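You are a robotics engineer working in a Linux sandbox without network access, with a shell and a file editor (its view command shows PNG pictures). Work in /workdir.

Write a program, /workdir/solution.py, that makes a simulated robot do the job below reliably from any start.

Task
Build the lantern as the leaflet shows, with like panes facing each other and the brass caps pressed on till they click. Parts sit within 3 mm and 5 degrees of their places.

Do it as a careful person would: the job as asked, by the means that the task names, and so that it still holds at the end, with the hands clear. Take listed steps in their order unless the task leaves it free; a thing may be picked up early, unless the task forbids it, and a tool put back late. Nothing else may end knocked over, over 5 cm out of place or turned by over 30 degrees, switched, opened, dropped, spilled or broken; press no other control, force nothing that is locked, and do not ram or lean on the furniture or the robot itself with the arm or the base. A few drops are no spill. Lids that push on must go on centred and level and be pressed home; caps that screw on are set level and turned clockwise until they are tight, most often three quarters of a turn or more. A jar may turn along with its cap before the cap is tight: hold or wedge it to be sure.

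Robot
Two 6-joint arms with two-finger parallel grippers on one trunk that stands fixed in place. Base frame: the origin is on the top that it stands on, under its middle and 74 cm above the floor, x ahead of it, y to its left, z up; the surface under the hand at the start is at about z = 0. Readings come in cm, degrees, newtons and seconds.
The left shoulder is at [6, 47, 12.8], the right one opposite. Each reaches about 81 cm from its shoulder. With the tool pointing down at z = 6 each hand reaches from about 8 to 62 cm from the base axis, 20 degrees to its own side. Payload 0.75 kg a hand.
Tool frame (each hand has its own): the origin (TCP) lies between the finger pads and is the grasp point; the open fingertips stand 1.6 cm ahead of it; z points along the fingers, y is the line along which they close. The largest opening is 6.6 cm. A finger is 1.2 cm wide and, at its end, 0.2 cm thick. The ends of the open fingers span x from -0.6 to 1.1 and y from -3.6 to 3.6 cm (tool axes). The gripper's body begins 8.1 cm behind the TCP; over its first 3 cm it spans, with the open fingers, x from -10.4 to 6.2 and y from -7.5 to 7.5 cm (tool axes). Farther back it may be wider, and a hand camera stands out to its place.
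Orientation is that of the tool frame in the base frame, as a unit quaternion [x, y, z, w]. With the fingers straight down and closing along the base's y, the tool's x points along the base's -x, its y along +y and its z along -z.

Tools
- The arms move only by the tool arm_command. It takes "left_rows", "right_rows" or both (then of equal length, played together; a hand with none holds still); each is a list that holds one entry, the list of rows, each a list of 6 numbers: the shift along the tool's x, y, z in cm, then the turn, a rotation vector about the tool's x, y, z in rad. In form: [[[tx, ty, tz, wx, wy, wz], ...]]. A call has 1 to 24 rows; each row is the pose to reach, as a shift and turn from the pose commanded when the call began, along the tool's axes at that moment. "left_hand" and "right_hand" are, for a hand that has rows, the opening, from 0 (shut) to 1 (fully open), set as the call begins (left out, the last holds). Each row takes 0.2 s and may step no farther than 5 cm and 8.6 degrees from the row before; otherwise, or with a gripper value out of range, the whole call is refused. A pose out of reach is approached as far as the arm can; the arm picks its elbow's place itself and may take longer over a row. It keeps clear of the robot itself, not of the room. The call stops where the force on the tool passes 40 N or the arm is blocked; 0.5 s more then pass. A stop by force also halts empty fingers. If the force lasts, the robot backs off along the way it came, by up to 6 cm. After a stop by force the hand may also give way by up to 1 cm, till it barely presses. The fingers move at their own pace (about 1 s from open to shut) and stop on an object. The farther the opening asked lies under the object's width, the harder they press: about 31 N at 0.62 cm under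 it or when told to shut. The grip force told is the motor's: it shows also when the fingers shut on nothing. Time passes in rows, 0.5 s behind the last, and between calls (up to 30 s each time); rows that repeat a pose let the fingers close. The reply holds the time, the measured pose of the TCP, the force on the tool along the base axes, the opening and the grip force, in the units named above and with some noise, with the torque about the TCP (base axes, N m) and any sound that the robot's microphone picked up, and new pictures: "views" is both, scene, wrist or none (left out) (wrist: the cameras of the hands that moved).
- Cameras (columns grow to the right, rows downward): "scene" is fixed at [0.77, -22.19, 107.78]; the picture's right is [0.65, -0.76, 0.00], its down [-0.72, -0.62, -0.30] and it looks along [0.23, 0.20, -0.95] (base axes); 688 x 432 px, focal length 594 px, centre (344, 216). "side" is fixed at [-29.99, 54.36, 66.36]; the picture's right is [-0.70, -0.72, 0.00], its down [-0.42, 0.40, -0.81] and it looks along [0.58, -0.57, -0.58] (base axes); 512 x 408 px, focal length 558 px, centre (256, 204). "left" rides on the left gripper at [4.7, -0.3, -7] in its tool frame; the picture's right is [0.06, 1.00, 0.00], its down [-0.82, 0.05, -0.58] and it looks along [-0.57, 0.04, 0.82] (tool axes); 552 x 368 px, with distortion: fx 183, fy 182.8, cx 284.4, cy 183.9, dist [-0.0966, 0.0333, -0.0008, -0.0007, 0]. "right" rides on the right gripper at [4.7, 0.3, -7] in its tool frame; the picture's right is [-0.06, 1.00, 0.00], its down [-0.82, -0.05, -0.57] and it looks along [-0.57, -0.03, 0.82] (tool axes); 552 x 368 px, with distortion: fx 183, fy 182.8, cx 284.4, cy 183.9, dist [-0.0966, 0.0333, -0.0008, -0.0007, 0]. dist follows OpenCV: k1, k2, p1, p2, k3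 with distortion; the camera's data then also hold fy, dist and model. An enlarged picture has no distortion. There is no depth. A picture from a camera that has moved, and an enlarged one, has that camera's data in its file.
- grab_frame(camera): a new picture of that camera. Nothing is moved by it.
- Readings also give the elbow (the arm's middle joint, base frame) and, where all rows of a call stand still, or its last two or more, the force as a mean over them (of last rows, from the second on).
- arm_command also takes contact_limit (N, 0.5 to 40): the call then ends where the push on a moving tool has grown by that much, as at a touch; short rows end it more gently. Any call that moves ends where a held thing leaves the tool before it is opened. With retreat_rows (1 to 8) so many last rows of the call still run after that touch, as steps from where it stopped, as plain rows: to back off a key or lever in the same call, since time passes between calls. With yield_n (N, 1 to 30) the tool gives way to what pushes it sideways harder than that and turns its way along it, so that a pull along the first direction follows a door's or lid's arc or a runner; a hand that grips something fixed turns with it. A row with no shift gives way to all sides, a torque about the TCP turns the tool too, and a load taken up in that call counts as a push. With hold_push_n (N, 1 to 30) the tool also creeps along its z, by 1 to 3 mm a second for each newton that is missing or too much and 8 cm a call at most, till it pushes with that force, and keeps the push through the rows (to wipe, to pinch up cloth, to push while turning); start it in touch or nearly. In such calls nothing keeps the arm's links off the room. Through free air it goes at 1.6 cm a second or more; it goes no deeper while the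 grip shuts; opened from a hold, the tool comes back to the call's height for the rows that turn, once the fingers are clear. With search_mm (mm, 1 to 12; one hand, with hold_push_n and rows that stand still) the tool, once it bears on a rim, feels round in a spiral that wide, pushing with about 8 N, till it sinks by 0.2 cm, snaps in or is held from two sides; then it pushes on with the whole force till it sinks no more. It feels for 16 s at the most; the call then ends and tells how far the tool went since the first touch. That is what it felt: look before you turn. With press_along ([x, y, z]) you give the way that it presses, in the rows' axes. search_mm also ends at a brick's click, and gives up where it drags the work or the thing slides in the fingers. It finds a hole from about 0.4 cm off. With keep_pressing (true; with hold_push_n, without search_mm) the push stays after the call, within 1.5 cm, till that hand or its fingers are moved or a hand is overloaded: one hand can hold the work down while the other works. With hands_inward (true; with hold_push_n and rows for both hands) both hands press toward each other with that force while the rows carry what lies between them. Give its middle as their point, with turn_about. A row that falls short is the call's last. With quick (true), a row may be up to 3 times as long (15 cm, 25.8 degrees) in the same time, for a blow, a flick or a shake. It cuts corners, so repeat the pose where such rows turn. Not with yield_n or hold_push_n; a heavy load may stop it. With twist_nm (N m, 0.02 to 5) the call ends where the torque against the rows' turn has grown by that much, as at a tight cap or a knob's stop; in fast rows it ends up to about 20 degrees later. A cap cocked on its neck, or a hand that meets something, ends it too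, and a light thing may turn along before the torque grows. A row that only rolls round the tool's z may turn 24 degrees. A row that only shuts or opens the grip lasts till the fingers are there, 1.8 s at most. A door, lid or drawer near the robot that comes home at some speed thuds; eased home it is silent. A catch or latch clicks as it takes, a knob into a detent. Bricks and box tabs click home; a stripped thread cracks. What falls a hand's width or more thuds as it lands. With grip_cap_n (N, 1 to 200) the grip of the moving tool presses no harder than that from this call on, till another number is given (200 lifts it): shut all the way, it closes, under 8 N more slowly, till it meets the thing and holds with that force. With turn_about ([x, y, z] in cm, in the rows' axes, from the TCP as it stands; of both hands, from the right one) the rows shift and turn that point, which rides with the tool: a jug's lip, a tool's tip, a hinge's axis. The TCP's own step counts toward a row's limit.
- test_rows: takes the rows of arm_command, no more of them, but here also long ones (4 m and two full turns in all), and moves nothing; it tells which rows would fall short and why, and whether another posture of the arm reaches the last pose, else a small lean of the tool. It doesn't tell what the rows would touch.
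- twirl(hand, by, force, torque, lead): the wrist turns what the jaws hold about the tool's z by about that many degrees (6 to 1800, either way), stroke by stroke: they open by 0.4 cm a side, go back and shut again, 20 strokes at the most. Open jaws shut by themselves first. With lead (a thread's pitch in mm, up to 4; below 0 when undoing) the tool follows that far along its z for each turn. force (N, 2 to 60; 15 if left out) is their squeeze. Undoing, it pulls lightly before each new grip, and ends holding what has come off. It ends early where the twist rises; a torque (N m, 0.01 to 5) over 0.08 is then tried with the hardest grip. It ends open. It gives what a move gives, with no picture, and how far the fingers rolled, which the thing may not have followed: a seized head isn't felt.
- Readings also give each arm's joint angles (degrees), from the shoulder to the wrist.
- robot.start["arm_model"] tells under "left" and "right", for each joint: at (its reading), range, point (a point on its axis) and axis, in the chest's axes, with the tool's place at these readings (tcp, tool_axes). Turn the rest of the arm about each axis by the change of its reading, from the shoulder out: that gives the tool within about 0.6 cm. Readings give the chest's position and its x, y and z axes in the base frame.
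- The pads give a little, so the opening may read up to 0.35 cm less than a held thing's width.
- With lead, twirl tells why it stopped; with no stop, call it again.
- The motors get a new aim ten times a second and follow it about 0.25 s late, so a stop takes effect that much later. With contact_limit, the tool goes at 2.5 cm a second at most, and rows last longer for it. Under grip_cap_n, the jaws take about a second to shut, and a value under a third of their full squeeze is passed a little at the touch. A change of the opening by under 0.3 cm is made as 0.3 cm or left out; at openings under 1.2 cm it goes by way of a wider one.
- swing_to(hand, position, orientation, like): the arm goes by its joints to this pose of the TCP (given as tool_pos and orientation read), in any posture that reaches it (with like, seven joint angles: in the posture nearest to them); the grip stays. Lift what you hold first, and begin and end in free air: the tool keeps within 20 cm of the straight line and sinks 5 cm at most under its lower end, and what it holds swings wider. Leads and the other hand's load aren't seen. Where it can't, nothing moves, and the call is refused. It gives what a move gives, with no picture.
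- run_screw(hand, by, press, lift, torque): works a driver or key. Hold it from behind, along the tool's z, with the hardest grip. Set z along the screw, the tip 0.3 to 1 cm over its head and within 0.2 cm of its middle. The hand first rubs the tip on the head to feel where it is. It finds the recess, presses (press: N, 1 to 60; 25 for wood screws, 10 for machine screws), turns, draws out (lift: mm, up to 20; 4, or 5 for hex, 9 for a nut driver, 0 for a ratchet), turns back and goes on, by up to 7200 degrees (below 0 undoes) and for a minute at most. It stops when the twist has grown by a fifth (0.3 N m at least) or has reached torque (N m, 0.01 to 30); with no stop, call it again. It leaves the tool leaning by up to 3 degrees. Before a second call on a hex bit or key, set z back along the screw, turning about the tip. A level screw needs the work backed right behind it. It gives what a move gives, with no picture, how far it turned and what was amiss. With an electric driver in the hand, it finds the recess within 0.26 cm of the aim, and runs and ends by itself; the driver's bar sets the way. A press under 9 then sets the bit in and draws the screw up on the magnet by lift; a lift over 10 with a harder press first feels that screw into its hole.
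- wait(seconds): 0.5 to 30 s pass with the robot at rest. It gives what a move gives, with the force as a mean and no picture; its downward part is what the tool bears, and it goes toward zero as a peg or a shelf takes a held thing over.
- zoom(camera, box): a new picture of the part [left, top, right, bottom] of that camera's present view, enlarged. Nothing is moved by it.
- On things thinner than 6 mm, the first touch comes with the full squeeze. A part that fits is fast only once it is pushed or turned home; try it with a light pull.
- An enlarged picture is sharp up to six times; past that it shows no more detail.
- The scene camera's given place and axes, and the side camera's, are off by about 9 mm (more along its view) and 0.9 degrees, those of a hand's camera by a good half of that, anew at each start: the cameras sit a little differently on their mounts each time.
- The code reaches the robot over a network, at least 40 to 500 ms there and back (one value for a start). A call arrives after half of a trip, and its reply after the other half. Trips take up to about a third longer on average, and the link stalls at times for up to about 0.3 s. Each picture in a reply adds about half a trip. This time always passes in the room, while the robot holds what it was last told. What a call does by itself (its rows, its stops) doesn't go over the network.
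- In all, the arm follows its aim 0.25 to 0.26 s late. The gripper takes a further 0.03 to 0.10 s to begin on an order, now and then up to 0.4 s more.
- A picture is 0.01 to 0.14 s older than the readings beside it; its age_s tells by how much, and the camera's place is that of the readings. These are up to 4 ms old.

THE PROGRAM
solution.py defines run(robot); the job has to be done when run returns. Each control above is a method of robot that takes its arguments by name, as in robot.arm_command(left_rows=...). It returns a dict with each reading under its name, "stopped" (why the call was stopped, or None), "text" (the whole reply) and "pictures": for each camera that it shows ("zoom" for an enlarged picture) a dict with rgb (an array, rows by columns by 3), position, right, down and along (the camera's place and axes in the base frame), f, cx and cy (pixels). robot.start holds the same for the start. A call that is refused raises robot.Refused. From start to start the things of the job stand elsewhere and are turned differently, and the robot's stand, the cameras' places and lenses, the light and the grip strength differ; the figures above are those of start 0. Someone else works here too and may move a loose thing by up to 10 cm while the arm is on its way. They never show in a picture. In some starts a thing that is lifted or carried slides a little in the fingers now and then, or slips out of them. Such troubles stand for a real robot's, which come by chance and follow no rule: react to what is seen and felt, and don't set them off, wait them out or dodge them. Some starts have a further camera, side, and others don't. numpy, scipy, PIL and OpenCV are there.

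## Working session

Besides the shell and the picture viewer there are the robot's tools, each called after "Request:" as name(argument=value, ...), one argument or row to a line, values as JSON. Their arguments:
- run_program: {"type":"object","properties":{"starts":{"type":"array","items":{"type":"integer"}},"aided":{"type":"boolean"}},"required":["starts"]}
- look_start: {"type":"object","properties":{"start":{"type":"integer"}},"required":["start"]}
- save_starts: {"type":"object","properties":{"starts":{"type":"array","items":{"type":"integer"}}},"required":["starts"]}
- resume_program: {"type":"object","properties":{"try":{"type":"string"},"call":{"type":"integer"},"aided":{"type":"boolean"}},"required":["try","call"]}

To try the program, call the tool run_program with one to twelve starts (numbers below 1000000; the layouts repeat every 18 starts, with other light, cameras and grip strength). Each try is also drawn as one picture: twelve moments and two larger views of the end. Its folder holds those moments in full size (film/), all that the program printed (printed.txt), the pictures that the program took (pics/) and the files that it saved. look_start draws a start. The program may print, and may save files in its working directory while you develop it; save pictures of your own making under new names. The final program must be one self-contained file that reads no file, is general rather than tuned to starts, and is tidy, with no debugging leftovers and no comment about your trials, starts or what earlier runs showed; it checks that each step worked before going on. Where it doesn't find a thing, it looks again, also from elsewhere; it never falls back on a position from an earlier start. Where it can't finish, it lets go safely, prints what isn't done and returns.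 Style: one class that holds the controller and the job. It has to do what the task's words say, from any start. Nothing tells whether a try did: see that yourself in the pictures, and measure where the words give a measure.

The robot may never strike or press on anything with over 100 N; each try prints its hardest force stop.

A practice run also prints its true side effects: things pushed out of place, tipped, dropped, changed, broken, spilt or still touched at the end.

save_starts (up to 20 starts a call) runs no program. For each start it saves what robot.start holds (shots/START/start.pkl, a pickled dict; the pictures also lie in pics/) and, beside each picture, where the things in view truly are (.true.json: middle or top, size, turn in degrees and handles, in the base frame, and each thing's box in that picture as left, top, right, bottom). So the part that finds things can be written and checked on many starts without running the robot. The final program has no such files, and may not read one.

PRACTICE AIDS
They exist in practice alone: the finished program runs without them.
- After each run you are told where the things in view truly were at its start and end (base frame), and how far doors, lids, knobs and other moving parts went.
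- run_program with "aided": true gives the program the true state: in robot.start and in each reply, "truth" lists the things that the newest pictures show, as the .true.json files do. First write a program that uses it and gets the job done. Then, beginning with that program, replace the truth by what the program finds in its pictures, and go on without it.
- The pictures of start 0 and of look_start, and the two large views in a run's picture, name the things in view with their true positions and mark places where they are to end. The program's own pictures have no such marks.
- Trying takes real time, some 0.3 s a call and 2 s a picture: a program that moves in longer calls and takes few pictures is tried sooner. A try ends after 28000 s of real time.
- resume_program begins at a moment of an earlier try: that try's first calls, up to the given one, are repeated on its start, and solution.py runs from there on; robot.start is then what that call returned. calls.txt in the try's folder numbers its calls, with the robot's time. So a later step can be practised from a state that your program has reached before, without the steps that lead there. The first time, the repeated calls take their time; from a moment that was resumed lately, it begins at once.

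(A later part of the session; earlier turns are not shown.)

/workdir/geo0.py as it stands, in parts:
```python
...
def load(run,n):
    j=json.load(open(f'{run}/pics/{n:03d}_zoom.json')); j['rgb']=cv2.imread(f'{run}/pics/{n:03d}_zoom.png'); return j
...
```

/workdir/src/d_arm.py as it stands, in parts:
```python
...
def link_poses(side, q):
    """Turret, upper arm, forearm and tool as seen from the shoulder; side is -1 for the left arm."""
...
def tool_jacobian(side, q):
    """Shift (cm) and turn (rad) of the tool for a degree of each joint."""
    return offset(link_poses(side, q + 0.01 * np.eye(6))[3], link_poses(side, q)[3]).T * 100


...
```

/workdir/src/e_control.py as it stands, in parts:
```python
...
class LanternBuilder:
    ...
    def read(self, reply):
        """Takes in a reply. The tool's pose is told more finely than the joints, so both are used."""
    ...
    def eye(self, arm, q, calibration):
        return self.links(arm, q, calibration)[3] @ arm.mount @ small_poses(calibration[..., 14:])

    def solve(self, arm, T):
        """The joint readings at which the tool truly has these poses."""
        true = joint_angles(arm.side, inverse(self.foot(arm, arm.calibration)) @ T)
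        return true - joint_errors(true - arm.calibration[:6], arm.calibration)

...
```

Request:
run_program(
  starts=[0,3,5,8,15,17],
)

```text
start 0: the program ran to its end; ended at 462 s after 282 calls; force stops 0; side effects: none; picture: runs/009_start0/film.png
truly, at the start (base frame, cm): battery candle middle [31.7, 11.2, 4.4], turned 170.0 degrees; grooved post middle [37.0, 33.0, 8.8], turned -90.0 degrees; grooved post middle [37.0, 26.5, 8.8], turned -90.0 degrees; grooved post middle [37.0, 20.0, 8.8], turned -90.0 degrees; grooved post middle [37.0, 13.5, 8.8], turned -90.0 degrees; orange resin pane middle [36.0, -19.5, 6.6], turned 0.0 degrees; teal resin pane middle [36.0, -25.7, 6.6], turned 0.0 degrees; orange resin pane middle [36.0, -31.9, 6.6], turned 0.0 degrees; teal resin pane middle [36.0, -38.1, 6.6], turned 0.0 degrees; lantern top frame middle [23.0, 25.0, 3.0], turned -90.0 degrees; lantern lid middle [26.1, -19.9, 3.5], turned -175.0 degrees; brass cap middle [22.2, -40.4, 2.4], turned -150.0 degrees; brass cap middle [41.3, -44.7, 1.0], turned 62.0 degrees; brass cap middle [39.1, 6.7, 2.4], turned 16.0 degrees; brass cap middle [40.9, -2.8, 2.4], turned 50.0 degrees; lantern base middle [28.5, -3.0, 2.9], turned -90.0 degrees
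truly, at the end (base frame, cm): battery candle middle [31.7, 11.2, 4.4], turned 170.0 degrees; grooved post middle [37.0, 33.0, 8.8], turned -90.0 degrees; grooved post middle [37.0, 26.5, 8.8], turned -90.0 degrees; grooved post middle [37.0, 20.0, 8.8], turned -90.0 degrees; grooved post middle [37.0, 13.5, 8.8], turned -90.0 degrees; orange resin pane middle [36.0, -19.5, 6.6], turned 0.0 degrees; teal resin pane middle [36.0, -25.7, 6.6], turned 0.0 degrees; orange resin pane middle [36.0, -31.9, 6.6], turned 0.0 degrees; teal resin pane middle [36.0, -38.1, 6.6], turned 0.0 degrees; lantern top frame middle [23.0, 25.0, 3.0], turned -90.0 degrees; lantern lid middle [26.1, -19.9, 3.5], turned -175.0 degrees; brass cap middle [22.2, -40.4, 2.4], turned -150.0 degrees; brass cap middle [41.3, -44.7, 1.0], turned 62.0 degrees; brass cap middle [39.1, 6.7, 2.4], turned 16.0 degrees; brass cap middle [40.9, -2.8, 2.4], turned 50.0 degrees; red t-shirt middle [56.7, 37.7, 3.1], its own corners (two of the hem, then the upper outer ends) [[64.5, 38.4, 0.1], [57.3, 37.4, 0.1], [51.6, 47.8, 0.1], [62.1, 30.2, 0.1]], the middle of its top edge [48.3, 40.1, 0.5], 20% lying open
.  ]
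 [-0.   -0.03  0.    0.04  0.03  0.04]]
cpu 11.084878594000001 clock 115.8
  [17] t=116 scene 0.68/831 d0.50 | 
  [18] t=116 scene 0.75/1136 d0.67 | 
  [19] t=116 scene 0.74/1329 d0.44 | 
left glide [-0.11  0.13 -0.42] settle 0.05 5s rest [-0.06  0.03 -0.02] down [-0.08  0.01 -0.04]
left glide [-0.05 -0.06  0.1 ] settle 0.05 2s rest [ 0.04  0.02 -0.09] down [-0.   -0.   -0.05]
left glide [ 0.06  0.09 -0.01] settle 0.09 9s rest [-0.09 -0.02 -0.01] down [ 0.01 -0.1  -0.  ]
left glide [ 0.   -0.08  0.08] settle 0.04 4s rest [-0.07  0.02 -0.06] down [-0.05  0.06  0.06]
left glide [ 0.    0.13 -0.08] settle 0.02 8s rest [ 0.06 -0.09  0.08] down [ 0.04  0.07 -0.05]
left glide [ 0.03  0.05 -0.25] settle 0.04 4s rest [-0.   -0.02  0.1 ] down [ 0.16  0.08 -0.  ]
left glide [-0.07  0.08 -0.21] settle 0.16 9s rest [ 0.14  0.03 -0.06] down [ 0.14  0.23 -0.29]
left glide [-0.04  0.12 -0.29] settle 0.09 9s rest [-0.05  0.05 -0.02] down [-0.02  0.04 -0.04]
left glide [-0.13 -0.04 -0.08] settle 0.07 9s rest [-0.04  0.06 -0.2 ] down [-0.07  0.1  -0.19]
left glide [-0.21  0.11  0.  ] settle 0.04 2s rest [-0.06  0.03  0.05] down [-0.16 -0.   -0.21]
left glide [-0.16  0.04  0.  ] settle 0.02 1s rest [-0.05 -0.01 -0.03] down [-0.12  0.01 -0.09]
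left glide [-0.09  0.06 -0.09] settle 0.23 9s rest [-0.23  0.04 -0.17] down [-0.19 -0.01  0.02]
right glide [-0.05 -0.05 -0.04] settle 0.07 9s rest [0.02 0.04 0.06] down [0.   0.02 0.07]
right glide [ 0.03 -0.05 -0.07] settle 0.03 5s rest [ 0.03 -0.1   0.04] down [-0.01 -0.14 -0.11]
right glide [ 0.08 -0.17  0.06] settle 0.15 9s rest [ 0.15 -0.04  0.09] down [ 0.19  0.02 -0.05]
right glide [ 0.1  -0.1  -0.06] settle 0.02 2s rest [0.02 0.01 0.06] down [ 0.05 -0.09  0.09]
right glide [-0.04 -0.22 -0.08] settle 0.20 9s rest [-0.02 -0.19 -0.15] down [ 0.16 -0.27 -0.08]
right glide [ 0.13 -0.16  0.14] settle 0.06 9s rest [ 0.11 -0.02  0.09] down [ 0.07 -0.02 -0.03]
right glide [ 0.04 -0.06 -0.29] settle 0.17 9s rest [ 0.18  0.06 -0.02] down [ 0.03 -0.08 -0.1 ]
right glide [ 0.11 -0.09 -0.2 ] settle 0.10 9s rest [ 0.09 -0.06  0.08] down [ 0.02 -0.1  -0.19]
right glide [-0.02  0.03 -0.16] settle 0.10 9s rest [-0.07  0.01 -0.23] down [-0.06 -0.05  0.04]
right glide [-0.17 -0.05 -0.41] settle 0.05 2s rest [-0.12 -0.03 -0.08] down [-0.05 -0.01 -0.06]
right glide [-0.14  0.08 -0.24] settle 0.15 8s rest [-0.21  0.05 -0.32] down [-0.17 -0.   -0.02]
right glide [-0.09 -0.13 -0.28] settle 0.11 9s rest [-0.21  0.01  0.01] down [-0.14 -0.08 -0.22]

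start 3: the program ran to its end; ended at 335 s after 231 calls; force stops 0; side effects: none; picture: runs/009_start3/film.png
truly, at the start (base frame, cm): battery candle middle [15.1, -25.4, 3.0], turned 6.0 degrees; grooved post middle [42.0, 28.0, 8.8], turned -90.0 degrees; grooved post middle [42.0, 21.5, 8.8], turned -90.0 degrees; grooved post middle [42.0, 15.0, 8.8], turned -90.0 degrees; grooved post middle [42.0, 8.5, 8.8], turned -90.0 degrees; orange resin pane middle [41.0, -24.5, 6.6], turned 0.0 degrees; teal resin pane middle [41.0, -30.7, 6.6], turned 0.0 degrees; orange resin pane middle [41.0, -36.9, 6.6], turned 0.0 degrees; teal resin pane middle [41.0, -43.1, 6.6], turned 0.0 degrees; lantern top frame middle [28.0, 20.0, 3.0], turned -90.0 degrees; lantern lid middle [23.5, -35.4, 3.5], turned -80.0 degrees; brass cap middle [47.3, -17.1, 2.4], turned 148.0 degrees; brass cap middle [42.9, -53.4, 0.9], turned -2.0 degrees; brass cap middle [21.8, -8.3, 2.4], turned 104.0 degrees; brass cap middle [50.2, -33.7, 1.0], turned -104.0 degrees; lantern base middle [33.5, -8.0, 2.9], turned -90.0 degrees
truly, at the end (base frame, cm): battery candle middle [15.1, -25.4, 3.0], turned 6.0 degrees; grooved post middle [42.0, 28.0, 8.8], turned -90.0 degrees; grooved post middle [42.0, 21.5, 8.8], turned -90.0 degrees; grooved post middle [42.0, 15.0, 8.8], turned -90.0 degrees; grooved post middle [42.0, 8.5, 8.8], turned -90.0 degrees; orange resin pane middle [41.0, -24.5, 6.6], turned 0.0 degrees; teal resin pane middle [41.0, -30.7, 6.6], turned 0.0 degrees; orange resin pane middle [41.0, -36.9, 6.6], turned 0.0 degrees; teal resin pane middle [41.0, -43.1, 6.6], turned 0.0 degrees; lantern top frame middle [28.0, 20.0, 3.0], turned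 -90.0 degrees; lantern lid middle [23.5, -35.4, 3.5], turned -80.0 degrees; brass cap middle [47.3, -17.1, 2.4], turned 148.0 degrees; brass cap middle [42.9, -53.4, 0.9], turned -2.0 degrees; brass cap middle [21.8, -8.3, 2.4], turned 104.0 degrees; brass cap middle [50.2, -33.7, 1.0], turned -104.0 degrees; red t-shirt middle [61.7, 32.7, 3.1], its own corners (two of the hem, then the upper outer ends) [[69.5, 33.4, 0.1], [62.3, 32.4, 0.1], [56.7, 42.8, 0.1], [67.1, 25.2, 0.1]], the middle of its top edge [53.3, 35.1, 0.5], 20% lying open
5 -4.03 -0.15  0.03  1.69 -0.04  0.25 -0.03 -0.04  0.02 -0.53 -0.1   0.35  0.07  0.08 -0.03] 
 [0.52 0.18 0.19 0.07 0.11 0.52 0.09 0.3  0.11 0.08 0.13 0.09 0.12 0.49 0.08 0.07 0.11 0.12 0.31 0.41]
[[-0.39 -1.88 -0.05  0.8  -0.61 -0.36]
 [-0.08  0.02 -0.02 -0.03 -0.16 -0.05]
 [ 0.02  0.    0.03 -0.    0.09  0.04]
 [ 0.08  0.01  0.04 -0.01  0.11  0.01]
 [-0.04  0.    0.01  0.02 -0.03 -0.02]
 [-0.05  0.03  0.02  0.03 -0.1  -0.1 ]]
cpu 10.609274818 clock 96.1
  [13] t=96 scene 0.76/1039 d0.38 | 
  [14] t=96 scene 0.76/1229 d0.29 | 
  [15] t=96 scene 0.78/1442 d0.19 | 
left glide [ 0.02  0.18 -0.75] settle 0.32 7s rest [ 0.07  0.15 -0.7 ] down [ 0.07  0.14 -0.6 ]
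left glide [ 0.2   0.18 -0.7 ] settle 0.06 1s rest [-0.01  0.    0.2 ] down [-0.07  0.02 -0.57]
left glide [ 0.07  0.17 -0.57] settle 0.10 7s rest [-0.03  0.01 -0.35] down [ 0.1   0.08 -0.6 ]
left glide [ 0.08  0.11 -0.57] settle 0.24 7s rest [ 0.12  0.03 -0.56] down [ 0.04  0.01 -0.62]
left glide [-0.13  0.05 -0.56] settle 0.14 7s rest [-0.1   0.11  0.16] down [-0.09  0.05 -0.35]
left glide [ 0.01 -0.    0.03] settle 0.01 0s rest [ 0.01 -0.01  0.1 ] down [-0.13  0.03 -0.42]
left glide [-0.03 -0.1   0.23] settle 0.24 7s rest [-0.13 -0.24 -0.5 ] down [-0.02  0.04 -0.52]
left glide [-0.14  0.04 -0.42] settle 0.27 7s rest [-0.39 -0.09 -0.08] down [-0.19 -0.04 -0.42]
right glide [ 0.08 -0.05 -0.22] settle 0.09 7s rest [ 0.08  0.03 -0.  ] down [0.13 0.12 0.15]
right glide [-0.03 -0.02  0.05] settle 0.04 0s rest [-0.03 -0.04  0.03] down [-0.04  0.04  0.05]
right glide [-0.02  0.    0.06] settle 0.03 0s rest [-0.03  0.08 -0.03] down [ 0.1   0.05 -0.02]
right glide [-0.1  -0.07 -0.12] settle 0.04 1s rest [ 0.01 -0.01  0.09] down [ 0.02  0.01 -0.09]
right glide [ 0.07 -0.2  -0.06] settle 0.04 7s rest [ 0.05 -0.02  0.05] down [-0.04 -0.1  -0.07]
right glide [ 0.03  0.03 -0.02] settle 0.04 0s rest [ 0.02 -0.08 -0.12] down [-0.05 -0.06  0.21]
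right glide [-0.06 -0.1  -0.13] settle 0.12 7s rest [-0.05 -0.1   0.  ] down [ 0.03 -0.12 -0.02]
right glide [-0.03 -0.08  0.06] settle 0.03 7s rest [-0.   -0.1   0.05] down [-0.02 -0.07  0.12]
right glide [-0.17 -0.01  0.04] settle 0.04 2s rest [-0.12  0.08 -0.12] down [-0.07  0.04  0.01]
right glide [-0.14  0.03 -0.01] settle 0.16 7s rest [-0.19  0.25 -0.08] down [-0.15  0.2   0.26]
right glide [-0.08  0.05  0.03] settle 0.16 7s rest [-0.21  0.12 -0.01] down [-0.15  0.   -0.15]
right glide [-0.19  0.18 -0.02] settle 0.16 7s rest [-0.21  0.15  0.12] down [-0.17  0.07 -0.05]

start 5: the program ran to its end; ended at 338 s after 235 calls; force stops 0; side effects: none; picture: runs/009_start5/film.png
truly, at the start (base frame, cm): battery candle middle [8.0, -6.5, 2.0], turned -95.0 degrees; grooved post middle [37.0, 33.0, 8.8], turned -90.0 degrees; grooved post middle [37.0, 26.5, 8.8], turned -90.0 degrees; grooved post middle [37.0, 20.0, 8.8], turned -90.0 degrees; grooved post middle [37.0, 13.5, 8.8], turned -90.0 degrees; orange resin pane middle [36.0, -19.5, 6.6], turned 0.0 degrees; teal resin pane middle [36.0, -25.7, 6.6], turned 0.0 degrees; orange resin pane middle [36.0, -31.9, 6.6], turned 0.0 degrees; teal resin pane middle [36.0, -38.1, 6.6], turned 0.0 degrees; lantern top frame middle [23.0, 25.0, 3.0], turned -90.0 degrees; lantern lid middle [12.0, -26.9, 2.9], turned -174.0 degrees; brass cap middle [29.5, 11.5, 2.4], turned -91.0 degrees; brass cap middle [23.2, -26.8, 2.4], turned 150.0 degrees; brass cap middle [39.0, 4.0, 2.4], turned -52.0 degrees; brass cap middle [18.2, -5.8, 2.5], turned -21.0 degrees; lantern base middle [28.5, -3.0, 2.9], turned -90.0 degrees
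truly, at the end (base frame, cm): battery candle middle [8.0, -6.5, 2.0], turned -95.0 degrees; grooved post middle [37.0, 33.0, 8.8], turned -90.0 degrees; grooved post middle [37.0, 26.5, 8.8], turned -90.0 degrees; grooved post middle [37.0, 20.0, 8.8], turned -90.0 degrees; grooved post middle [37.0, 13.5, 8.8], turned -90.0 degrees; orange resin pane middle [36.0, -19.5, 6.6], turned 0.0 degrees; teal resin pane middle [36.0, -25.7, 6.6], turned 0.0 degrees; orange resin pane middle [36.0, -31.9, 6.6], turned 0.0 degrees; teal resin pane middle [36.0, -38.1, 6.6], turned 0.0 degrees; lantern top frame middle [23.0, 25.0, 3.0], turned -90.0 degrees; lantern lid middle [12.0, -26.9, 2.9], turned -174.0 degrees; brass cap middle [29.5, 11.5, 2.4], turned -91.0 degrees; brass cap middle [23.2, -26.8, 2.4], turned 150.0 degrees; brass cap middle [39.0, 4.0, 2.4], turned -52.0 degrees; brass cap middle [18.2, -5.8, 2.5], turned -21.0 degrees; red t-shirt middle [56.7, 37.7, 3.1], its own corners (two of the hem, then the upper outer ends) [[64.5, 38.4, 0.1], [57.3, 37.4, 0.1], [51.6, 47.8, 0.1], [62.1, 30.2, 0.1]], the middle of its top edge [48.3, 40.1, 0.5], 20% lying open
-0.02  0.01 -0.    0.01 -0.05]
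 [ 0.02  0.   -0.04 -0.01  0.07  0.  ]]
cpu 9.115725435 clock 97.1
  [14] t=97 scene 0.70/670 d0.38 | 
  [15] t=97 scene 0.70/1140 d0.46 | 
  [16] t=97 scene 0.73/1329 d0.44 | 
left glide [-0.03  0.15 -0.05] settle 0.04 4s rest [-0.01 -0.06  0.06] down [ 0.01  0.01 -0.01]
left glide [-0.02  0.03 -0.06] settle 0.04 0s rest [-0.01  0.05 -0.17] down [-0.07 -0.13  0.13]
left glide [ 0.02 -0.02 -0.06] settle 0.04 0s rest [ 0.04 -0.08 -0.09] down [-0.01 -0.14  0.01]
left glide [ 0.01 -0.04 -0.07] settle 0.05 0s rest [ 0.02 -0.07 -0.17] down [0.01 0.01 0.  ]
left glide [ 0.23  0.02 -0.1 ] settle 0.18 7s rest [ 0.15  0.3  -0.08] down [ 0.08  0.12 -0.2 ]
left glide [ 0.09  0.18 -0.14] settle 0.05 6s rest [ 0.07  0.1  -0.  ] down [ 0.15  0.07 -0.02]
left glide [ 0.07 -0.02 -0.01] settle 0.04 2s rest [-0.07  0.07 -0.07] down [-0.03  0.07 -0.28]
left glide [0.13 0.08 0.07] settle 0.04 6s rest [0.05 0.16 0.04] down [ 0.09  0.1  -0.02]
left glide [-0.07 -0.13  0.02] settle 0.04 7s rest [-0.16  0.02  0.01] down [-0.19 -0.06  0.01]
left glide [-0.16  0.04 -0.12] settle 0.05 5s rest [-0.15  0.09 -0.11] down [-0.15  0.02  0.04]
left glide [-0.07  0.   -0.03] settle 0.15 7s rest [0.03 0.17 0.17] down [-0.08 -0.02 -0.04]
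left glide [-0.07 -0.06  0.  ] settle 0.01 4s rest [-0.14 -0.03 -0.05] down [-0.04 -0.11 -0.1 ]
right glide [ 0.01 -0.03 -0.05] settle 0.04 0s rest [ 0.   -0.04 -0.05] down [0.   0.02 0.19]
right glide [-0.06  0.   -0.11] settle 0.04 1s rest [-0.03  0.01 -0.01] down [-0.11 -0.02 -0.02]
right glide [-0.03  0.09  0.07] settle 0.06 4s rest [0.04 0.24 0.18] down [-0.04  0.07  0.1 ]
right glide [ 0.05  0.09 -0.15] settle 0.06 5s rest [ 0.    0.05 -0.01] down [-0.03  0.11 -0.01]
right glide [-0.   -0.07  0.04] settle 0.03 3s rest [ 0.11 -0.03  0.  ] down [ 0.06 -0.05 -0.08]
right glide [ 0.04  0.03 -0.09] settle 0.06 0s rest [ 0.07 -0.15 -0.29] down [ 0.03  0.03 -0.01]
right glide [ 0.01 -0.07 -0.09] settle 0.03 1s rest [ 0.06 -0.03 -0.04] down [0.   0.02 0.06]
right glide [ 0.15 -0.08 -0.05] settle 0.05 1s rest [ 0.13 -0.04 -0.07] down [ 0.05 -0.07 -0.06]
right glide [-0.1   0.04 -0.05] settle 0.06 3s rest [0.   0.01 0.01] down [-0.05 -0.07 -0.07]
right glide [-0.18 -0.01 -0.07] settle 0.06 6s rest [-0.06  0.05  0.12] down [-0.2   0.08 -0.11]
right glide [-0.19  0.1   0.18] settle 0.04 2s rest [-0.04  0.01  0.07] down [-0.11  0.05 -0.09]
right glide [-0.12  0.17 -0.1 ] settle 0.16 7s rest [-0.11  0.2   0.08] down [-0.1   0.11 -0.02]

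start 8: the program ran to its end; ended at 399 s after 233 calls; force stops 0; side effects: none; picture: runs/009_start8/film.png
truly, at the start (base frame, cm): battery candle middle [14.2, -16.1, 4.4], turned -111.0 degrees; grooved post middle [37.0, 28.0, 8.8], turned -90.0 degrees; grooved post middle [37.0, 21.5, 8.8], turned -90.0 degrees; grooved post middle [37.0, 15.0, 8.8], turned -90.0 degrees; grooved post middle [37.0, 8.5, 8.8], turned -90.0 degrees; orange resin pane middle [36.0, -24.5, 6.6], turned 0.0 degrees; teal resin pane middle [36.0, -30.7, 6.6], turned 0.0 degrees; orange resin pane middle [36.0, -36.9, 6.6], turned 0.0 degrees; teal resin pane middle [36.0, -43.1, 6.6], turned 0.0 degrees; lantern top frame middle [23.0, 20.0, 3.0], turned -90.0 degrees; lantern lid middle [11.8, -33.3, 2.9], turned -169.0 degrees; brass cap middle [45.6, -36.3, 1.0], turned 120.0 degrees; brass cap middle [29.0, -32.7, 2.4], turned -44.0 degrees; brass cap middle [29.4, 10.7, 2.4], turned -47.0 degrees; brass cap middle [17.9, -9.8, 2.4], turned -1.0 degrees; lantern base middle [28.5, -8.0, 2.9], turned -90.0 degrees
truly, at the end (base frame, cm): battery candle middle [14.2, -16.1, 4.4], turned -111.0 degrees; grooved post middle [37.0, 28.0, 8.8], turned -90.0 degrees; grooved post middle [37.0, 21.5, 8.8], turned -90.0 degrees; grooved post middle [37.0, 15.0, 8.8], turned -90.0 degrees; grooved post middle [37.0, 8.5, 8.8], turned -90.0 degrees; orange resin pane middle [36.0, -24.5, 6.6], turned 0.0 degrees; teal resin pane middle [36.0, -30.7, 6.6], turned 0.0 degrees; orange resin pane middle [36.0, -36.9, 6.6], turned 0.0 degrees; teal resin pane middle [36.0, -43.1, 6.6], turned 0.0 degrees; lantern top frame middle [23.0, 20.0, 3.0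], turned -90.0 degrees; lantern lid middle [11.8, -33.3, 2.9], turned -169.0 degrees; brass cap middle [45.6, -36.3, 1.0], turned 120.0 degrees; brass cap middle [29.0, -32.7, 2.4], turned -44.0 degrees; brass cap middle [29.4, 10.7, 2.4], turned -47.0 degrees; brass cap middle [17.9, -9.8, 2.4], turned -1.0 degrees; red t-shirt middle [56.7, 32.7, 3.1], its own corners (two of the hem, then the upper outer ends) [[64.5, 33.4, 0.1], [57.3, 32.4, 0.1], [51.7, 42.8, 0.1], [62.1, 25.2, 0.1]], the middle of its top edge [48.3, 35.1, 0.5], 20% lying open
1 -0.2  -0.05]
 [-0.07  0.    0.07 -0.01 -0.18 -0.01]]
cpu 11.220868462 clock 111.5
  [21] t=112 scene 0.68/620 d2.16 | 
  [22] t=112 scene 0.71/957 d1.28 | 
  [23] t=112 scene 0.72/1182 d1.01 | 
left glide [ 0.02 -0.04  0.01] settle 0.05 0s rest [-0.02 -0.16  0.61] down [-0.07  0.01 -0.3 ]
left glide [-0.05  0.02 -0.23] settle 0.03 4s rest [-0.07 -0.09  0.14] down [ 0.   -0.01 -0.23]
left glide [-0.01 -0.15 -0.03] settle 0.04 2s rest [-0.1  -0.05  0.11] down [ 0.01  0.02 -0.27]
left glide [-0.01 -0.09  0.18] settle 0.05 5s rest [-0.13 -0.05  0.16] down [ 0.02 -0.02 -0.25]
left glide [ 0.07  0.06 -0.37] settle 0.12 9s rest [-0.07 -0.14  0.02] down [-0.01  0.04 -0.46]
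left glide [ 0.06  0.03 -0.38] settle 0.03 1s rest [ 0.12  0.03 -0.02] down [-0.04  0.02 -0.47]
left glide [ 0.01  0.08 -0.45] settle 0.05 6s rest [0.12 0.05 0.1 ] down [-0.06  0.05 -0.49]
left glide [ 0.03  0.07 -0.45] settle 0.05 2s rest [ 0.11  0.09 -0.07] down [ 0.05  0.16 -0.38]
left glide [-0.11  0.   -0.27] settle 0.04 6s rest [-0.06  0.03  0.01] down [-0.09  0.08 -0.27]
left glide [-0.13  0.11 -0.36] settle 0.20 9s rest [-0.14 -0.11 -0.33] down [-0.22 -0.06 -0.3 ]
left glide [-0.11  0.01 -0.28] settle 0.14 9s rest [-0.1  -0.1  -0.21] down [-0.08 -0.07 -0.25]
left glide [-0.12 -0.05 -0.31] settle 0.13 9s rest [-0.09 -0.23  0.01] down [-0.17 -0.09 -0.2 ]
right glide [-0.04 -0.05  0.07] settle 0.06 1s rest [-0.01 -0.01  0.09] down [-0.02  0.01  0.01]
right glide [-0.   -0.03 -0.02] settle 0.03 0s rest [ 0.   -0.04 -0.03] down [0.06 0.1  0.04]
right glide [-0.   -0.04 -0.05] settle 0.04 0s rest [-0.01 -0.05 -0.05] down [0.04 0.07 0.01]
right glide [-0.02  0.02 -0.02] settle 0.03 0s rest [-0.03 -0.01 -0.05] down [-0.04  0.04 -0.  ]
right glide [ 0.04 -0.07 -0.12] settle 0.15 9s rest [ 0.02 -0.09 -0.26] down [-0.01 -0.05 -0.12]
right glide [ 0.03 -0.01 -0.02] settle 0.04 0s rest [ 0.11 -0.08 -0.09] down [ 0.04 -0.07  0.  ]
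right glide [-0.02 -0.04 -0.04] settle 0.05 0s rest [-0.05 -0.04 -0.05] down [ 0.04 -0.    0.04]
right glide [-0.02 -0.1  -0.01] settle 0.06 1s rest [-0.04 -0.07  0.06] down [0.03 0.01 0.01]
right glide [-0.15  0.01  0.02] settle 0.14 9s rest [-0.14  0.04 -0.01] down [-0.17  0.01 -0.08]
right glide [-0.13 -0.01 -0.01] settle 0.11 9s rest [-0.15  0.05 -0.06] down [-0.18  0.09 -0.03]
right glide [-0.16  0.01 -0.03] settle 0.14 9s rest [-0.04  0.2   0.15] down [-0.08  0.01 -0.05]
right glide [-0.1   0.05 -0.04] settle 0.04 2s rest [-0.08  0.04  0.01] down [-0.14  0.    0.02]

start 15: the program ran to its end; ended at 354 s after 242 calls; force stops 0; side effects: none; picture: runs/009_start15/film.png
truly, at the start (base frame, cm): battery candle middle [29.7, 12.2, 4.4], turned 36.0 degrees; grooved post middle [37.0, 33.0, 8.8], turned -90.0 degrees; grooved post middle [37.0, 26.5, 8.8], turned -90.0 degrees; grooved post middle [37.0, 20.0, 8.8], turned -90.0 degrees; grooved post middle [37.0, 13.5, 8.8], turned -90.0 degrees; orange resin pane middle [36.0, -19.5, 6.6], turned 0.0 degrees; teal resin pane middle [36.0, -25.7, 6.6], turned 0.0 degrees; orange resin pane middle [36.0, -31.9, 6.6], turned 0.0 degrees; teal resin pane middle [36.0, -38.1, 6.6], turned 0.0 degrees; lantern top frame middle [23.0, 25.0, 3.0], turned -90.0 degrees; lantern lid middle [31.9, -46.3, 2.4], turned 117.0 degrees; brass cap middle [17.3, -37.7, 2.4], turned 56.0 degrees; brass cap middle [28.9, -27.4, 2.4], turned -22.0 degrees; brass cap middle [24.9, -26.3, 2.4], turned -22.0 degrees; lantern base middle [28.5, -3.0, 2.9], turned -90.0 degrees; lantern parts board middle [28.5, -3.0, 1.6], turned -90.0 degrees
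truly, at the end (base frame, cm): battery candle middle [29.7, 12.2, 4.4], turned 36.0 degrees; grooved post middle [37.0, 33.0, 8.8], turned -90.0 degrees; grooved post middle [37.0, 26.5, 8.8], turned -90.0 degrees; grooved post middle [37.0, 20.0, 8.8], turned -90.0 degrees; grooved post middle [37.0, 13.5, 8.8], turned -90.0 degrees; orange resin pane middle [36.0, -19.5, 6.6], turned 0.0 degrees; teal resin pane middle [36.0, -25.7, 6.6], turned 0.0 degrees; orange resin pane middle [36.0, -31.9, 6.6], turned 0.0 degrees; teal resin pane middle [36.0, -38.1, 6.6], turned 0.0 degrees; lantern top frame middle [23.0, 25.0, 3.0], turned -90.0 degrees; lantern lid middle [31.9, -46.3, 2.4], turned 117.0 degrees; brass cap middle [17.3, -37.7, 2.4], turned 56.0 degrees; brass cap middle [44.4, -32.7, 1.0], turned 131.0 degrees; brass cap middle [28.9, -27.4, 2.4], turned -22.0 degrees; brass cap middle [24.9, -26.3, 2.4], turned -22.0 degrees; red t-shirt middle [56.8, 37.7, 3.1], its own corners (two of the hem, then the upper outer ends) [[64.5, 38.4, 0.1], [57.3, 37.4, 0.1], [51.7, 47.8, 0.1], [62.2, 30.2, 0.1]], the middle of its top edge [48.3, 40.1, 0.5], 20% lying open
  -0.01 -0.01  0.14 -0.11 -0.03]
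 [-0.03  0.02 -0.11  0.    0.01 -0.04]]
cpu 10.73187527 clock 101.2
  [17] t=101 scene 0.74/834 d0.90 | 
  [18] t=101 scene 0.73/1289 d1.04 | 
  [19] t=101 scene 0.71/1379 d0.87 | 
left glide [ 0.01 -0.01 -0.17] settle 0.02 1s rest [-0.04  0.07  0.08] down [-0.01  0.01 -0.12]
left glide [-0.06  0.   -0.26] settle 0.06 2s rest [ 0.01  0.06 -0.04] down [-0.01  0.05 -0.01]
left glide [-0.03  0.02 -0.21] settle 0.04 1s rest [-0.05  0.04  0.08] down [-0.08  0.09 -0.07]
left glide [ 0.03  0.03 -0.32] settle 0.04 1s rest [-0.02 -0.04 -0.04] down [-0.   -0.06 -0.09]
left glide [0.11 0.01 0.15] settle 0.03 2s rest [ 0.06  0.01 -0.03] down [ 0.1  -0.01  0.22]
left glide [ 0.05  0.09 -0.3 ] settle 0.30 7s rest [-0.39  0.21 -0.31] down [0.15 0.17 0.1 ]
left glide [ 0.18 -0.03  0.25] settle 0.32 7s rest [-0.08  0.22 -0.68] down [ 0.02  0.28 -0.42]
left glide [0.09 0.05 0.12] settle 0.15 7s rest [-0.16  0.05 -0.1 ] down [0.06 0.03 0.02]
left glide [-0.14 -0.02 -0.34] settle 0.25 7s rest [-0.35  0.08 -0.19] down [-0.25  0.01 -0.22]
left glide [-0.28  0.1  -0.42] settle 0.10 7s rest [-0.06 -0.08  0.07] down [-0.11 -0.04 -0.27]
left glide [-0.02 -0.11  0.21] settle 0.06 3s rest [-0.05 -0.16 -0.09] down [-0.2   0.01 -0.3 ]
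left glide [-0.07  0.03 -0.3 ] settle 0.12 7s rest [-0.11  0.05 -0.27] down [-0.18 -0.02 -0.11]
right glide [0.02 0.01 0.14] settle 0.06 0s rest [ 0.01 -0.01  0.12] down [-0.01 -0.08 -0.42]
right glide [-0.07  0.02  0.02] settle 0.05 1s rest [-0.04 -0.03 -0.07] down [ 0.09 -0.07  0.09]
right glide [-0.    0.01 -0.02] settle 0.01 0s rest [-0.    0.   -0.07] down [0.05 0.1  0.02]
right glide [0.03 0.06 0.08] settle 0.05 1s rest [ 0.08  0.03 -0.  ] down [0.03 0.11 0.06]
right glide [ 0.03 -0.01 -0.05] settle 0.03 0s rest [-0.03 -0.04 -0.09] down [ 0.02 -0.02  0.29]
right glide [ 0.07 -0.18  0.07] settle 0.09 7s rest [0.01 0.08 0.16] down [ 0.05 -0.01 -0.1 ]
right glide [-0.01 -0.02 -0.02] settle 0.02 0s rest [-0.01 -0.03 -0.05] down [-0.02 -0.12  0.08]
right glide [-0.04 -0.17  0.01] settle 0.06 4s rest [0.06 0.03 0.04] down [ 0.05 -0.05  0.09]
right glide [-0.19 -0.06 -0.01] settle 0.11 7s rest [-0.01 -0.06  0.18] down [-0.11 -0.02  0.04]
right glide [-0.14  0.13 -0.09] settle 0.19 7s rest [-0.17  0.13 -0.04] down [-0.03  0.01  0.05]
right glide [-0.1  -0.07 -0.06] settle 0.03 2s rest [-0.07  0.01 -0.01] down [-0.13  0.17  0.13]
right glide [-0.18 -0.1   0.07] settle 0.10 7s rest [ 0.04  0.09 -0.03] down [-0.16 -0.02 -0.08]

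start 17: the program ran to its end; ended at 381 s after 230 calls; force stops 0; side effects: none; picture: runs/009_start17/film.png
truly, at the start (base frame, cm): battery candle middle [53.0, 17.0, 2.0], turned 93.0 degrees; grooved post middle [42.0, 28.0, 8.8], turned -90.0 degrees; grooved post middle [42.0, 21.5, 8.8], turned -90.0 degrees; grooved post middle [42.0, 15.0, 8.8], turned -90.0 degrees; grooved post middle [42.0, 8.5, 8.8], turned -90.0 degrees; orange resin pane middle [41.0, -24.5, 6.6], turned 0.0 degrees; teal resin pane middle [41.0, -30.7, 6.6], turned 0.0 degrees; orange resin pane middle [41.0, -36.9, 6.6], turned 0.0 degrees; teal resin pane middle [41.0, -43.1, 6.6], turned 0.0 degrees; lantern top frame middle [28.0, 20.0, 3.0], turned -90.0 degrees; lantern lid middle [23.5, -44.0, 3.5], turned 167.0 degrees; brass cap middle [47.4, -4.8, 2.4], turned 162.0 degrees; brass cap middle [28.9, 2.2, 2.5], turned 88.0 degrees; brass cap middle [18.0, -28.0, 0.9], turned -89.0 degrees; brass cap middle [44.7, -11.9, 2.4], turned 14.0 degrees; lantern base middle [33.5, -8.0, 2.9], turned -90.0 degrees
truly, at the end (base frame, cm): battery candle middle [53.0, 17.0, 2.0], turned 93.0 degrees; grooved post middle [42.0, 28.0, 8.8], turned -90.0 degrees; grooved post middle [42.0, 21.5, 8.8], turned -90.0 degrees; grooved post middle [42.0, 15.0, 8.8], turned -90.0 degrees; grooved post middle [42.0, 8.5, 8.8], turned -90.0 degrees; orange resin pane middle [41.0, -24.5, 6.6], turned 0.0 degrees; teal resin pane middle [41.0, -30.7, 6.6], turned 0.0 degrees; orange resin pane middle [41.0, -36.9, 6.6], turned 0.0 degrees; teal resin pane middle [41.0, -43.1, 6.6], turned 0.0 degrees; lantern top frame middle [28.0, 20.0, 3.0], turned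 -90.0 degrees; lantern lid middle [23.5, -44.0, 3.5], turned 167.0 degrees; brass cap middle [47.4, -4.8, 2.4], turned 162.0 degrees; brass cap middle [28.9, 2.2, 2.5], turned 88.0 degrees; brass cap middle [18.0, -28.0, 0.9], turned -89.0 degrees; brass cap middle [44.7, -11.9, 2.4], turned 14.0 degrees; red t-shirt middle [61.7, 32.7, 3.1], its own corners (two of the hem, then the upper outer ends) [[69.5, 33.4, 0.1], [62.3, 32.4, 0.1], [56.7, 42.8, 0.1], [67.1, 25.2, 0.1]], the middle of its top edge [53.3, 35.1, 0.5], 20% lying open
0.09 -0.51 -1.2  -0.75  2.32 -0.08  0.    0.88  0.16 -0.03 -0.09  0.11  0.03 -0.3   0.14  0.26 -0.18  0.    0.11] 
 [0.51 0.17 0.19 0.07 0.11 0.52 0.09 0.3  0.1  0.08 0.13 0.09 0.11 0.49 0.07 0.08 0.09 0.12 0.3  0.41]
[[-0.09 -0.    0.03 -0.02 -0.2   0.06]
 [ 0.17  0.04  0.15 -0.08  0.33 -0.01]
 [ 0.07 -0.01  0.06 -0.03  0.25  0.05]
 [-0.06 -0.04 -0.06 -0.04 -0.09 -0.02]
 [-0.03  0.02  0.03 -0.   -0.01 -0.01]
 [ 0.03  0.02 -0.   -0.04  0.04 -0.04]]
cpu 10.171334205 clock 110.5
  [17] t=110 scene 0.70/757 d0.72 | 
  [18] t=110 scene 0.73/1255 d0.68 | 
  [19] t=110 scene 0.74/1354 d0.75 | 
left glide [ 0.01  0.17 -0.55] settle 0.02 7s rest [ 0.07  0.04 -0.05] down [-0.02  0.08 -0.5 ]
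left glide [-0.    0.12 -0.55] settle 0.31 8s rest [ 0.13  0.36 -0.51] down [-0.02  0.11 -0.54]
left glide [ 0.04  0.05 -0.5 ] settle 0.15 9s rest [0.12 0.18 0.17] down [-0.08  0.06 -0.53]
left glide [ 0.01  0.07 -0.54] settle 0.02 2s rest [0.08 0.08 0.09] down [ 0.07  0.12 -0.46]
left glide [-0.19  0.12 -0.31] settle 0.14 9s rest [-0.02  0.04 -0.37] down [-0.15 -0.02 -0.38]
left glide [-0.2   0.05 -0.32] settle 0.15 9s rest [-0.22 -0.06  0.02] down [-0.18  0.03 -0.28]
left glide [-0.12  0.04 -0.43] settle 0.04 6s rest [-0.17 -0.02  0.24] down [-0.1  -0.02 -0.27]
left glide [-0.21  0.08 -0.37] settle 0.11 9s rest [-0.03  0.09 -0.38] down [-0.21  0.03 -0.38]
right glide [-0.01  0.08 -0.04] settle 0.02 6s rest [0.09 0.01 0.02] down [ 0.07 -0.04  0.1 ]
right glide [ 0.01 -0.01  0.12] settle 0.05 0s rest [ 0.04 -0.05  0.09] down [0.09 0.04 0.08]
right glide [0.07 0.03 0.08] settle 0.03 1s rest [0.04 0.02 0.02] down [0.04 0.05 0.02]
right glide [-0.04 -0.1   0.04] settle 0.03 2s rest [ 0.08 -0.   -0.02] down [-0.02  0.04  0.13]
right glide [ 0.17 -0.07  0.03] settle 0.19 8s rest [-0.23 -0.15 -0.06] down [ 0.08 -0.07  0.05]
right glide [ 0.   -0.09  0.07] settle 0.06 2s rest [0.02 0.04 0.02] down [ 0.09 -0.13  0.21]
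right glide [ 0.02 -0.03  0.13] settle 0.04 1s rest [ 0.01 -0.07  0.02] down [ 0.04 -0.11  0.1 ]
right glide [ 0.05 -0.17  0.08] settle 0.23 8s rest [ 0.23 -0.01  0.18] down [ 0.07 -0.15  0.08]
right glide [-0.15  0.01 -0.05] settle 0.05 2s rest [-0.01 -0.01  0.03] down [-0.24  0.04 -0.04]
right glide [-0.2   0.01 -0.06] settle 0.04 2s rest [0.04 0.02 0.04] down [-0.12  0.05 -0.04]
right glide [-0.16 -0.02  0.07] settle 0.21 9s rest [-0.18  0.11 -0.12] down [-0.12  0.05 -0.14]
right glide [-0.28  0.02  0.12] settle 0.20 9s rest [-0.22  0.02  0.02] down [-0.2  -0.    0.01]
```

```bash
cd /workdir; python3 - <<'E'
import pickle,numpy as np
np.set_printoptions(precision=2,suppress=True,linewidth=200)
for r in ('008_start0','008_start1','008_start20'):
    L=pickle.load(open(f'runs/{r}/log.pkl','rb'))
    groups=[];cur=[]
    for a,b in zip(L,L[1:]):
        if b['tag'] in('wig','plain'):
            h='left' if abs(b['cmd']['left']-a['cmd']['left']).max()>0 else 'right'
            cur.append((b['tag']=='wig',b['cmd'][h]-b['q'][h],b['q'][h]-a['q'][h],b['cmd'][h]-a['q'][h]))
        elif cur: groups.append(cur);cur=[]
    res={0:[[] for j in range(6)],1:[[] for j in range(6)]}
    for g in groups:
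        w,lag,dq,e=map(np.array,zip(*g)); o=[]
        for j in range(6):
            m=abs(dq[:,j])>0.25
            A=np.c_[np.ones(16),np.sign(dq[:,j]),dq[:,j]][m]
            x=np.linalg.solve(A.T@A+np.diag([1e-3,1e-3,1]),A.T@lag[m,j]); rr=lag[m,j]-A@x
            for k in(0,1): res[k][j]+=list(rr[w[m]==k])
            o.append('%5.2f %4.2f %5.2f|'%tuple(x))
        print(*o)
    for k in(0,1): print(r,'wig' if k else 'plain',np.array([np.std(x) for x in res[k]]))
E
grep -v glide runs/009_start3/printed.txt | head -40; grep -v glide runs/009_start8/printed.txt | head -44
```

```text
 0.04 0.17 -0.05| -0.68 0.62  0.13| -0.19 0.42  0.01|  0.04 0.18 -0.01| -0.02 0.08  0.04| -0.13 0.05 -0.13|
-0.01 0.15 -0.01| -1.24 1.05 -0.08| -0.48 0.49 -0.16| -0.00 0.02  0.06|  0.03 0.26 -0.14| -0.08 0.12 -0.16|
 0.08 0.01  0.03| -1.25 1.19 -0.01| -0.82 0.65 -0.03|  0.17 0.21 -0.08|  0.03 0.23  0.01| -0.01 -0.12  0.02|
-0.05 0.03  0.16| -0.65 0.91 -0.08| -0.31 0.36 -0.04| -0.03 0.10  0.04| -0.11 0.13  0.10| -0.15 -0.16  0.17|
 0.06 0.15 -0.03| -1.38 1.04 -0.04| -0.42 0.50 -0.10| -0.04 0.12  0.02| -0.04 0.12 -0.10| -0.08 0.11 -0.23|
-0.02 0.25 -0.10| -1.41 1.14 -0.00| -0.37 0.65 -0.30|  0.28 0.07 -0.02| -0.15 0.16 -0.04| -0.19 -0.01  0.09|
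008_start0 plain [0.15 0.17 0.33 0.17 0.25 0.29]
008_start0 wig [0.12 0.14 0.32 0.13 0.21 0.23]
 0.07 0.05 -0.01| -0.70 0.62  0.05| -0.31 0.49  0.00| -0.07 0.12  0.07|  0.07 0.14  0.02| -0.01 -0.02  0.10|
 0.05 0.06 -0.00| -1.22 1.26 -0.20| -0.53 0.42 -0.03| -0.01 0.10  0.07|  0.13 0.13 -0.13| -0.19 0.02 -0.05|
 0.10 0.10  0.04| -1.43 1.04  0.03| -0.34 0.48 -0.19|  0.10 -0.02  0.15| -0.15 -0.03 -0.01|  0.03 0.10 -0.04|
 0.09 0.13 -0.02| -0.74 0.71  0.00| -0.56 0.53 -0.08| -0.03 0.13  0.01|  0.05 0.14  0.10|  0.03 0.09 -0.08|
-0.00 0.19 -0.02| -1.04 0.79  0.03| -0.63 0.07  0.14| -0.06 0.10 -0.02|  0.30 -0.22  0.26| -0.17 0.03 -0.00|
008_start1 plain [0.08 0.09 0.22 0.12 0.19 0.17]
008_start1 wig [0.09 0.11 0.28 0.12 0.19 0.15]
 0.12 0.16 -0.05| -0.69 0.78 -0.01| -0.24 0.37  0.04| -0.04 0.07  0.05| -0.09 0.21  0.01| -0.02 0.15 -0.12|
 0.01 0.19 -0.08| -1.35 1.06  0.05| -0.27 0.21  0.05| -0.02 0.06 -0.02| -0.07 0.07  0.07| -0.10 0.18 -0.11|
 0.06 0.15  0.02| -1.46 1.17 -0.03| -0.20 0.19 -0.00|  0.15 0.26 -0.20| -0.38 0.13 -0.12| -0.24 0.14 -0.02|
-0.08 0.10 -0.08| -0.72 0.91 -0.01| -0.26 0.55 -0.03| -0.01 0.09 -0.02| -0.04 0.21  0.00| -0.13 -0.08  0.08|
 0.06 0.13  0.03| -1.47 1.23 -0.01| -0.29 0.34 -0.11| -0.07 0.06  0.06| -0.08 0.21  0.02| -0.04 0.07 -0.07|
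 0.00 0.10 -0.03| -1.38 1.14  0.06| -0.53 0.50 -0.12|  0.11 0.32 -0.21| -0.05 -0.04  0.03| -0.11 -0.02  0.04|
008_start20 plain [0.09 0.13 0.27 0.09 0.17 0.19]
008_start20 wig [0.08 0.11 0.22 0.12 0.21 0.12]
board [34.23 -8.2   0.  ] leaflet [18.96  0.73 -0.01] 3.365652702
  [1] t=15 left 0.65/578 d0.59 | 
  [2] t=24 left 0.65/559 d0.80 | 
  [3] t=30 left 0.64/819 d0.42 | 
  [4] t=36 left 0.66/390 d0.16 | 
  [5] t=41 left 0.58/551 d0.12 | 
  [6] t=44 left 0.63/518 d0.07 | 
  [7] t=56 right 0.53/162 d2.55 | 
  [8] t=66 right 0.52/729 d2.77 | 
  [9] t=72 right 0.77/448 d0.74 | 
  [10] t=80 right 0.65/387 d0.25 | 
  [11] t=86 right 0.68/635 d0.84 | 
  [12] t=92 right 0.69/412 d0.18 | 
left [ 0.16  0.46 -0.32 -2.42 -0.93 -1.28  0.03 -0.    0.    0.    0.02  0.08 -0.07 -0.   -0.33  0.02 -0.79 -0.16 -0.    0.07] 
 [0.51 0.24 0.22 0.08 0.11 0.51 0.11 0.3  0.11 0.11 0.16 0.11 0.12 0.49 0.07 0.08 0.12 0.11 0.29 0.41]
[[-0.05 -0.03  0.    0.07 -0.09  0.03]
 [-0.14  0.02 -0.08 -0.03 -0.17  0.08]
 [-0.06  0.02 -0.04 -0.03 -0.12 -0.03]
 [-0.07  0.02  0.   -0.05 -0.09  0.1 ]
 [ 0.03 -0.03  0.04  0.07 -0.01 -0.02]
 [ 0.02 -0.04  0.03  0.06 -0.01 -0.07]]
right [ 0.57  0.19  0.25  0.04  0.25 -4.03 -0.15  0.03  1.69 -0.04  0.25 -0.03 -0.04  0.02 -0.53 -0.1   0.35  0.07  0.08 -0.03] 
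 [0.52 0.18 0.19 0.07 0.11 0.52 0.09 0.3  0.11 0.08 0.13 0.09 0.12 0.49 0.08 0.07 0.11 0.12 0.31 0.41]
[[-0.39 -1.88 -0.05  0.8  -0.61 -0.36]
 [-0.08  0.02 -0.02 -0.03 -0.16 -0.05]
 [ 0.02  0.    0.03 -0.    0.09  0.04]
 [ 0.08  0.01  0.04 -0.01  0.11  0.01]
 [-0.04  0.    0.01  0.02 -0.03 -0.02]
 [-0.05  0.03  0.02  0.03 -0.1  -0.1 ]]
cpu 10.609274818 clock 96.1
  [13] t=96 scene 0.76/1039 d0.38 | 
  [14] t=96 scene 0.76/1229 d0.29 | 
  [15] t=96 scene 0.78/1442 d0.19 | 
board [ 28.52 -12.2    0.  ] leaflet [20.42 -0.88  0.  ] 1.7733192300000002
  [1] t=18 left 0.24/183 d2.55 | 
  [2] t=18 left 0.17/579 d3.07 | 
  [3] t=22 left 0.21/571 d4.08 | 
  [4] t=22 left 0.29/805 d4.00 | 
  [5] t=28 left 0.30/422 d3.52 | 
  [6] t=28 left 0.17/453 d2.25 | 
  [7] t=36 left 0.24/654 d4.02 | 
  [8] t=36 left 0.76/664 d3.07 | 
  [9] t=53 left 0.19/596 d3.12 | 
  [10] t=53 left 0.45/647 d0.68 | 
  [11] t=60 left 0.73/829 d0.86 | 
  [12] t=72 right 0.19/615 d2.49 | 
  [13] t=72 right 0.24/735 d3.40 | 
  [14] t=77 right 0.30/693 d0.66 | 
  [15] t=77 right 0.27/718 d2.94 | 
  [16] t=82 right 0.36/574 d2.38 | 
  [17] t=82 right 0.64/525 d1.38 | 
  [18] t=92 right 0.56/277 d0.61 | 
  [19] t=98 right 0.69/585 d0.38 | 
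  [20] t=105 right 0.63/428 d0.23 | 
left [-1.2  -1.16  0.52  5.28  1.83 -2.03  0.19  0.01  0.    0.   -0.52 -0.   -0.04  0.03 -0.18  0.52 -0.5   0.24 -0.8  -0.47] 
 [0.57 0.31 0.24 0.13 0.13 0.54 0.16 0.3  0.21 0.23 0.22 0.13 0.13 0.49 0.11 0.11 0.2  0.21 0.33 0.42]
[[ 0.05 -0.04 -0.04  0.    0.06  0.02]
 [-0.15 -0.09 -0.01  0.06 -0.16  0.24]
 [-0.03  0.08 -0.08 -0.05 -0.22 -0.15]]
right [ 0.77  0.48 -0.02 -2.21  0.75  1.57  0.02  0.   -0.61 -0.15  0.17 -0.08 -0.13  0.02  0.03 -0.33 -0.06  0.08 -0.02  0.04] 
 [0.53 0.33 0.3  0.13 0.13 0.53 0.14 0.3  0.16 0.14 0.15 0.14 0.13 0.49 0.08 0.08 0.09 0.13 0.31 0.41]
[[-0.02  0.17  0.05 -0.25 -0.03 -0.01]
 [-0.14 -0.02 -0.07 -0.06 -0.33  0.07]
 [-0.1  -0.01 -0.04  0.01 -0.2  -0.05]
 [-0.07  0.    0.07 -0.01 -0.18 -0.01]]
cpu 11.220868462 clock 111.5
  [21] t=112 scene 0.68/620 d2.16 | 
  [22] t=112 scene 0.71/957 d1.28 | 
  [23] t=112 scene 0.72/1182 d1.01 | 
```

```bash
cd /workdir; cat > t4.py <<'E'
exec(open('mock.py').read())
X=[];Y=[];W=[];G=[]
def lever(side,q):
    T=link_poses(side,q+np.vstack([np.zeros(6),.01*np.eye(6)]))[3]; z=(T@[-1.5,0,-13,1])[:,2]
    return -(z[1:]-z[0])*5730
rows=[]
for r in ('008_start0','008_start1','008_start20'):
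    L=pickle.load(open(f'runs/{r}/log.pkl','rb'))
    for a,b in zip(L,L[1:]):
        if b['tag'] in('wig','plain'):
            h='left' if abs(b['cmd']['left']-a['cmd']['left']).max()>0 else 'right'; sd=-1 if h=='left' else 1
            rows.append((b['tag']=='wig',b['cmd'][h]-b['q'][h],b['q'][h]-a['q'][h],lever(sd,b['q'][h]),tool_jacobian(sd,b['q'][h]),b['cmd'][h]-a['cmd'][h]))
w,lag,dq,g,J,dc=map(np.array,zip(*rows)); R=np.full(lag.shape,np.nan)
for j in range(6):
    m=abs(dq[:,j])>.2; s=np.sign(dq[:,j])
    A=np.c_[np.ones(len(w)),g[:,j],s,s*abs(g[:,j])]
    x=np.linalg.solve(A[m].T@A[m]+np.diag([.1,10,.1,10]),A[m].T@lag[m,j]); R[m,j]=(lag[:,j]-A@x)[m]
    print(j,np.round(x,4).tolist(),np.nanstd(R[:,j]),m.sum())
for a,b in((1,2),(2,4),(1,4),(0,3),(0,5),(3,5)):
    m=np.isfinite(R[:,a]+R[:,b]); print(a,b,'%.2f %.2f'%(np.corrcoef(R[m&w,a],R[m&w,b])[0,1],np.corrcoef(R[m&~w,a],R[m&~w,b])[0,1]))
m=np.isfinite(R[:,2]); o=np.argsort(dq[m,2]); print(np.array([[x.mean() for x in np.array_split(v[m,2][o],12)] for v in(dq,lag)]),np.array([x.std() for x in np.array_split(lag[m,2][o],12)]))
m=np.isfinite(R[:,2]+R[:,1]); print('q3 resid vs dq2',np.corrcoef(R[m,2],np.sign(dq[m,1]))[0,1],np.corrcoef(R[m,2],dc[m,1])[0,1],np.corrcoef(R[m,2],dc[m,4])[0,1],np.corrcoef(R[m,2],dc[m,1]+dc[m,2]+dc[m,4])[0,1])
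m=np.isfinite(R[:,4]); print('q5',[round(np.corrcoef(R[m,4],v[m])[0,1],2) for v in(dc[:,1],dc[:,2],dc[:,4],dc[:,1]+dc[:,2]+dc[:,4])])
E
python3 t4.py
```

```text
0 [0.0236, 0.0, 0.1297, 0.0] 0.12622114265040116 150
1 [0.1665, -0.0305, 0.283, 0.0164] 0.16221813047596356 136
2 [-0.3381, -0.0018, 0.3977, -0.0016] 0.34040701606162105 172
3 [0.0355, -0.0492, 0.1163, -0.0044] 0.1500187485917377 213
4 [0.0238, -0.0376, 0.1466, -0.013] 0.2565215301273234 188
5 [-0.0914, 0.0108, 0.0162, -0.0021] 0.24600054723656983 210
1 2 -0.75 -0.64
2 4 -0.81 -0.66
1 4 0.65 0.54
0 3 -0.64 -0.15
0 5 0.66 0.54
3 5 -0.65 -0.39
[[-1.79 -1.25 -0.84 -0.59 -0.37 -0.23  0.29  0.44  0.67  0.94  1.23  1.69]
 [-0.69 -0.75 -0.74 -0.72 -0.9  -0.63 -0.23  0.01  0.05  0.14 -0.14 -0.12]] [0.34 0.34 0.36 0.18 0.42 0.19 0.41 0.33 0.3  0.3  0.3  0.34]
q3 resid vs dq2 -0.1577910234750243 -0.06238773004407291 0.1294805024622994 0.06828147329572991
q5 [np.float64(0.18), np.float64(0.19), np.float64(0.2), np.float64(0.28)]
```

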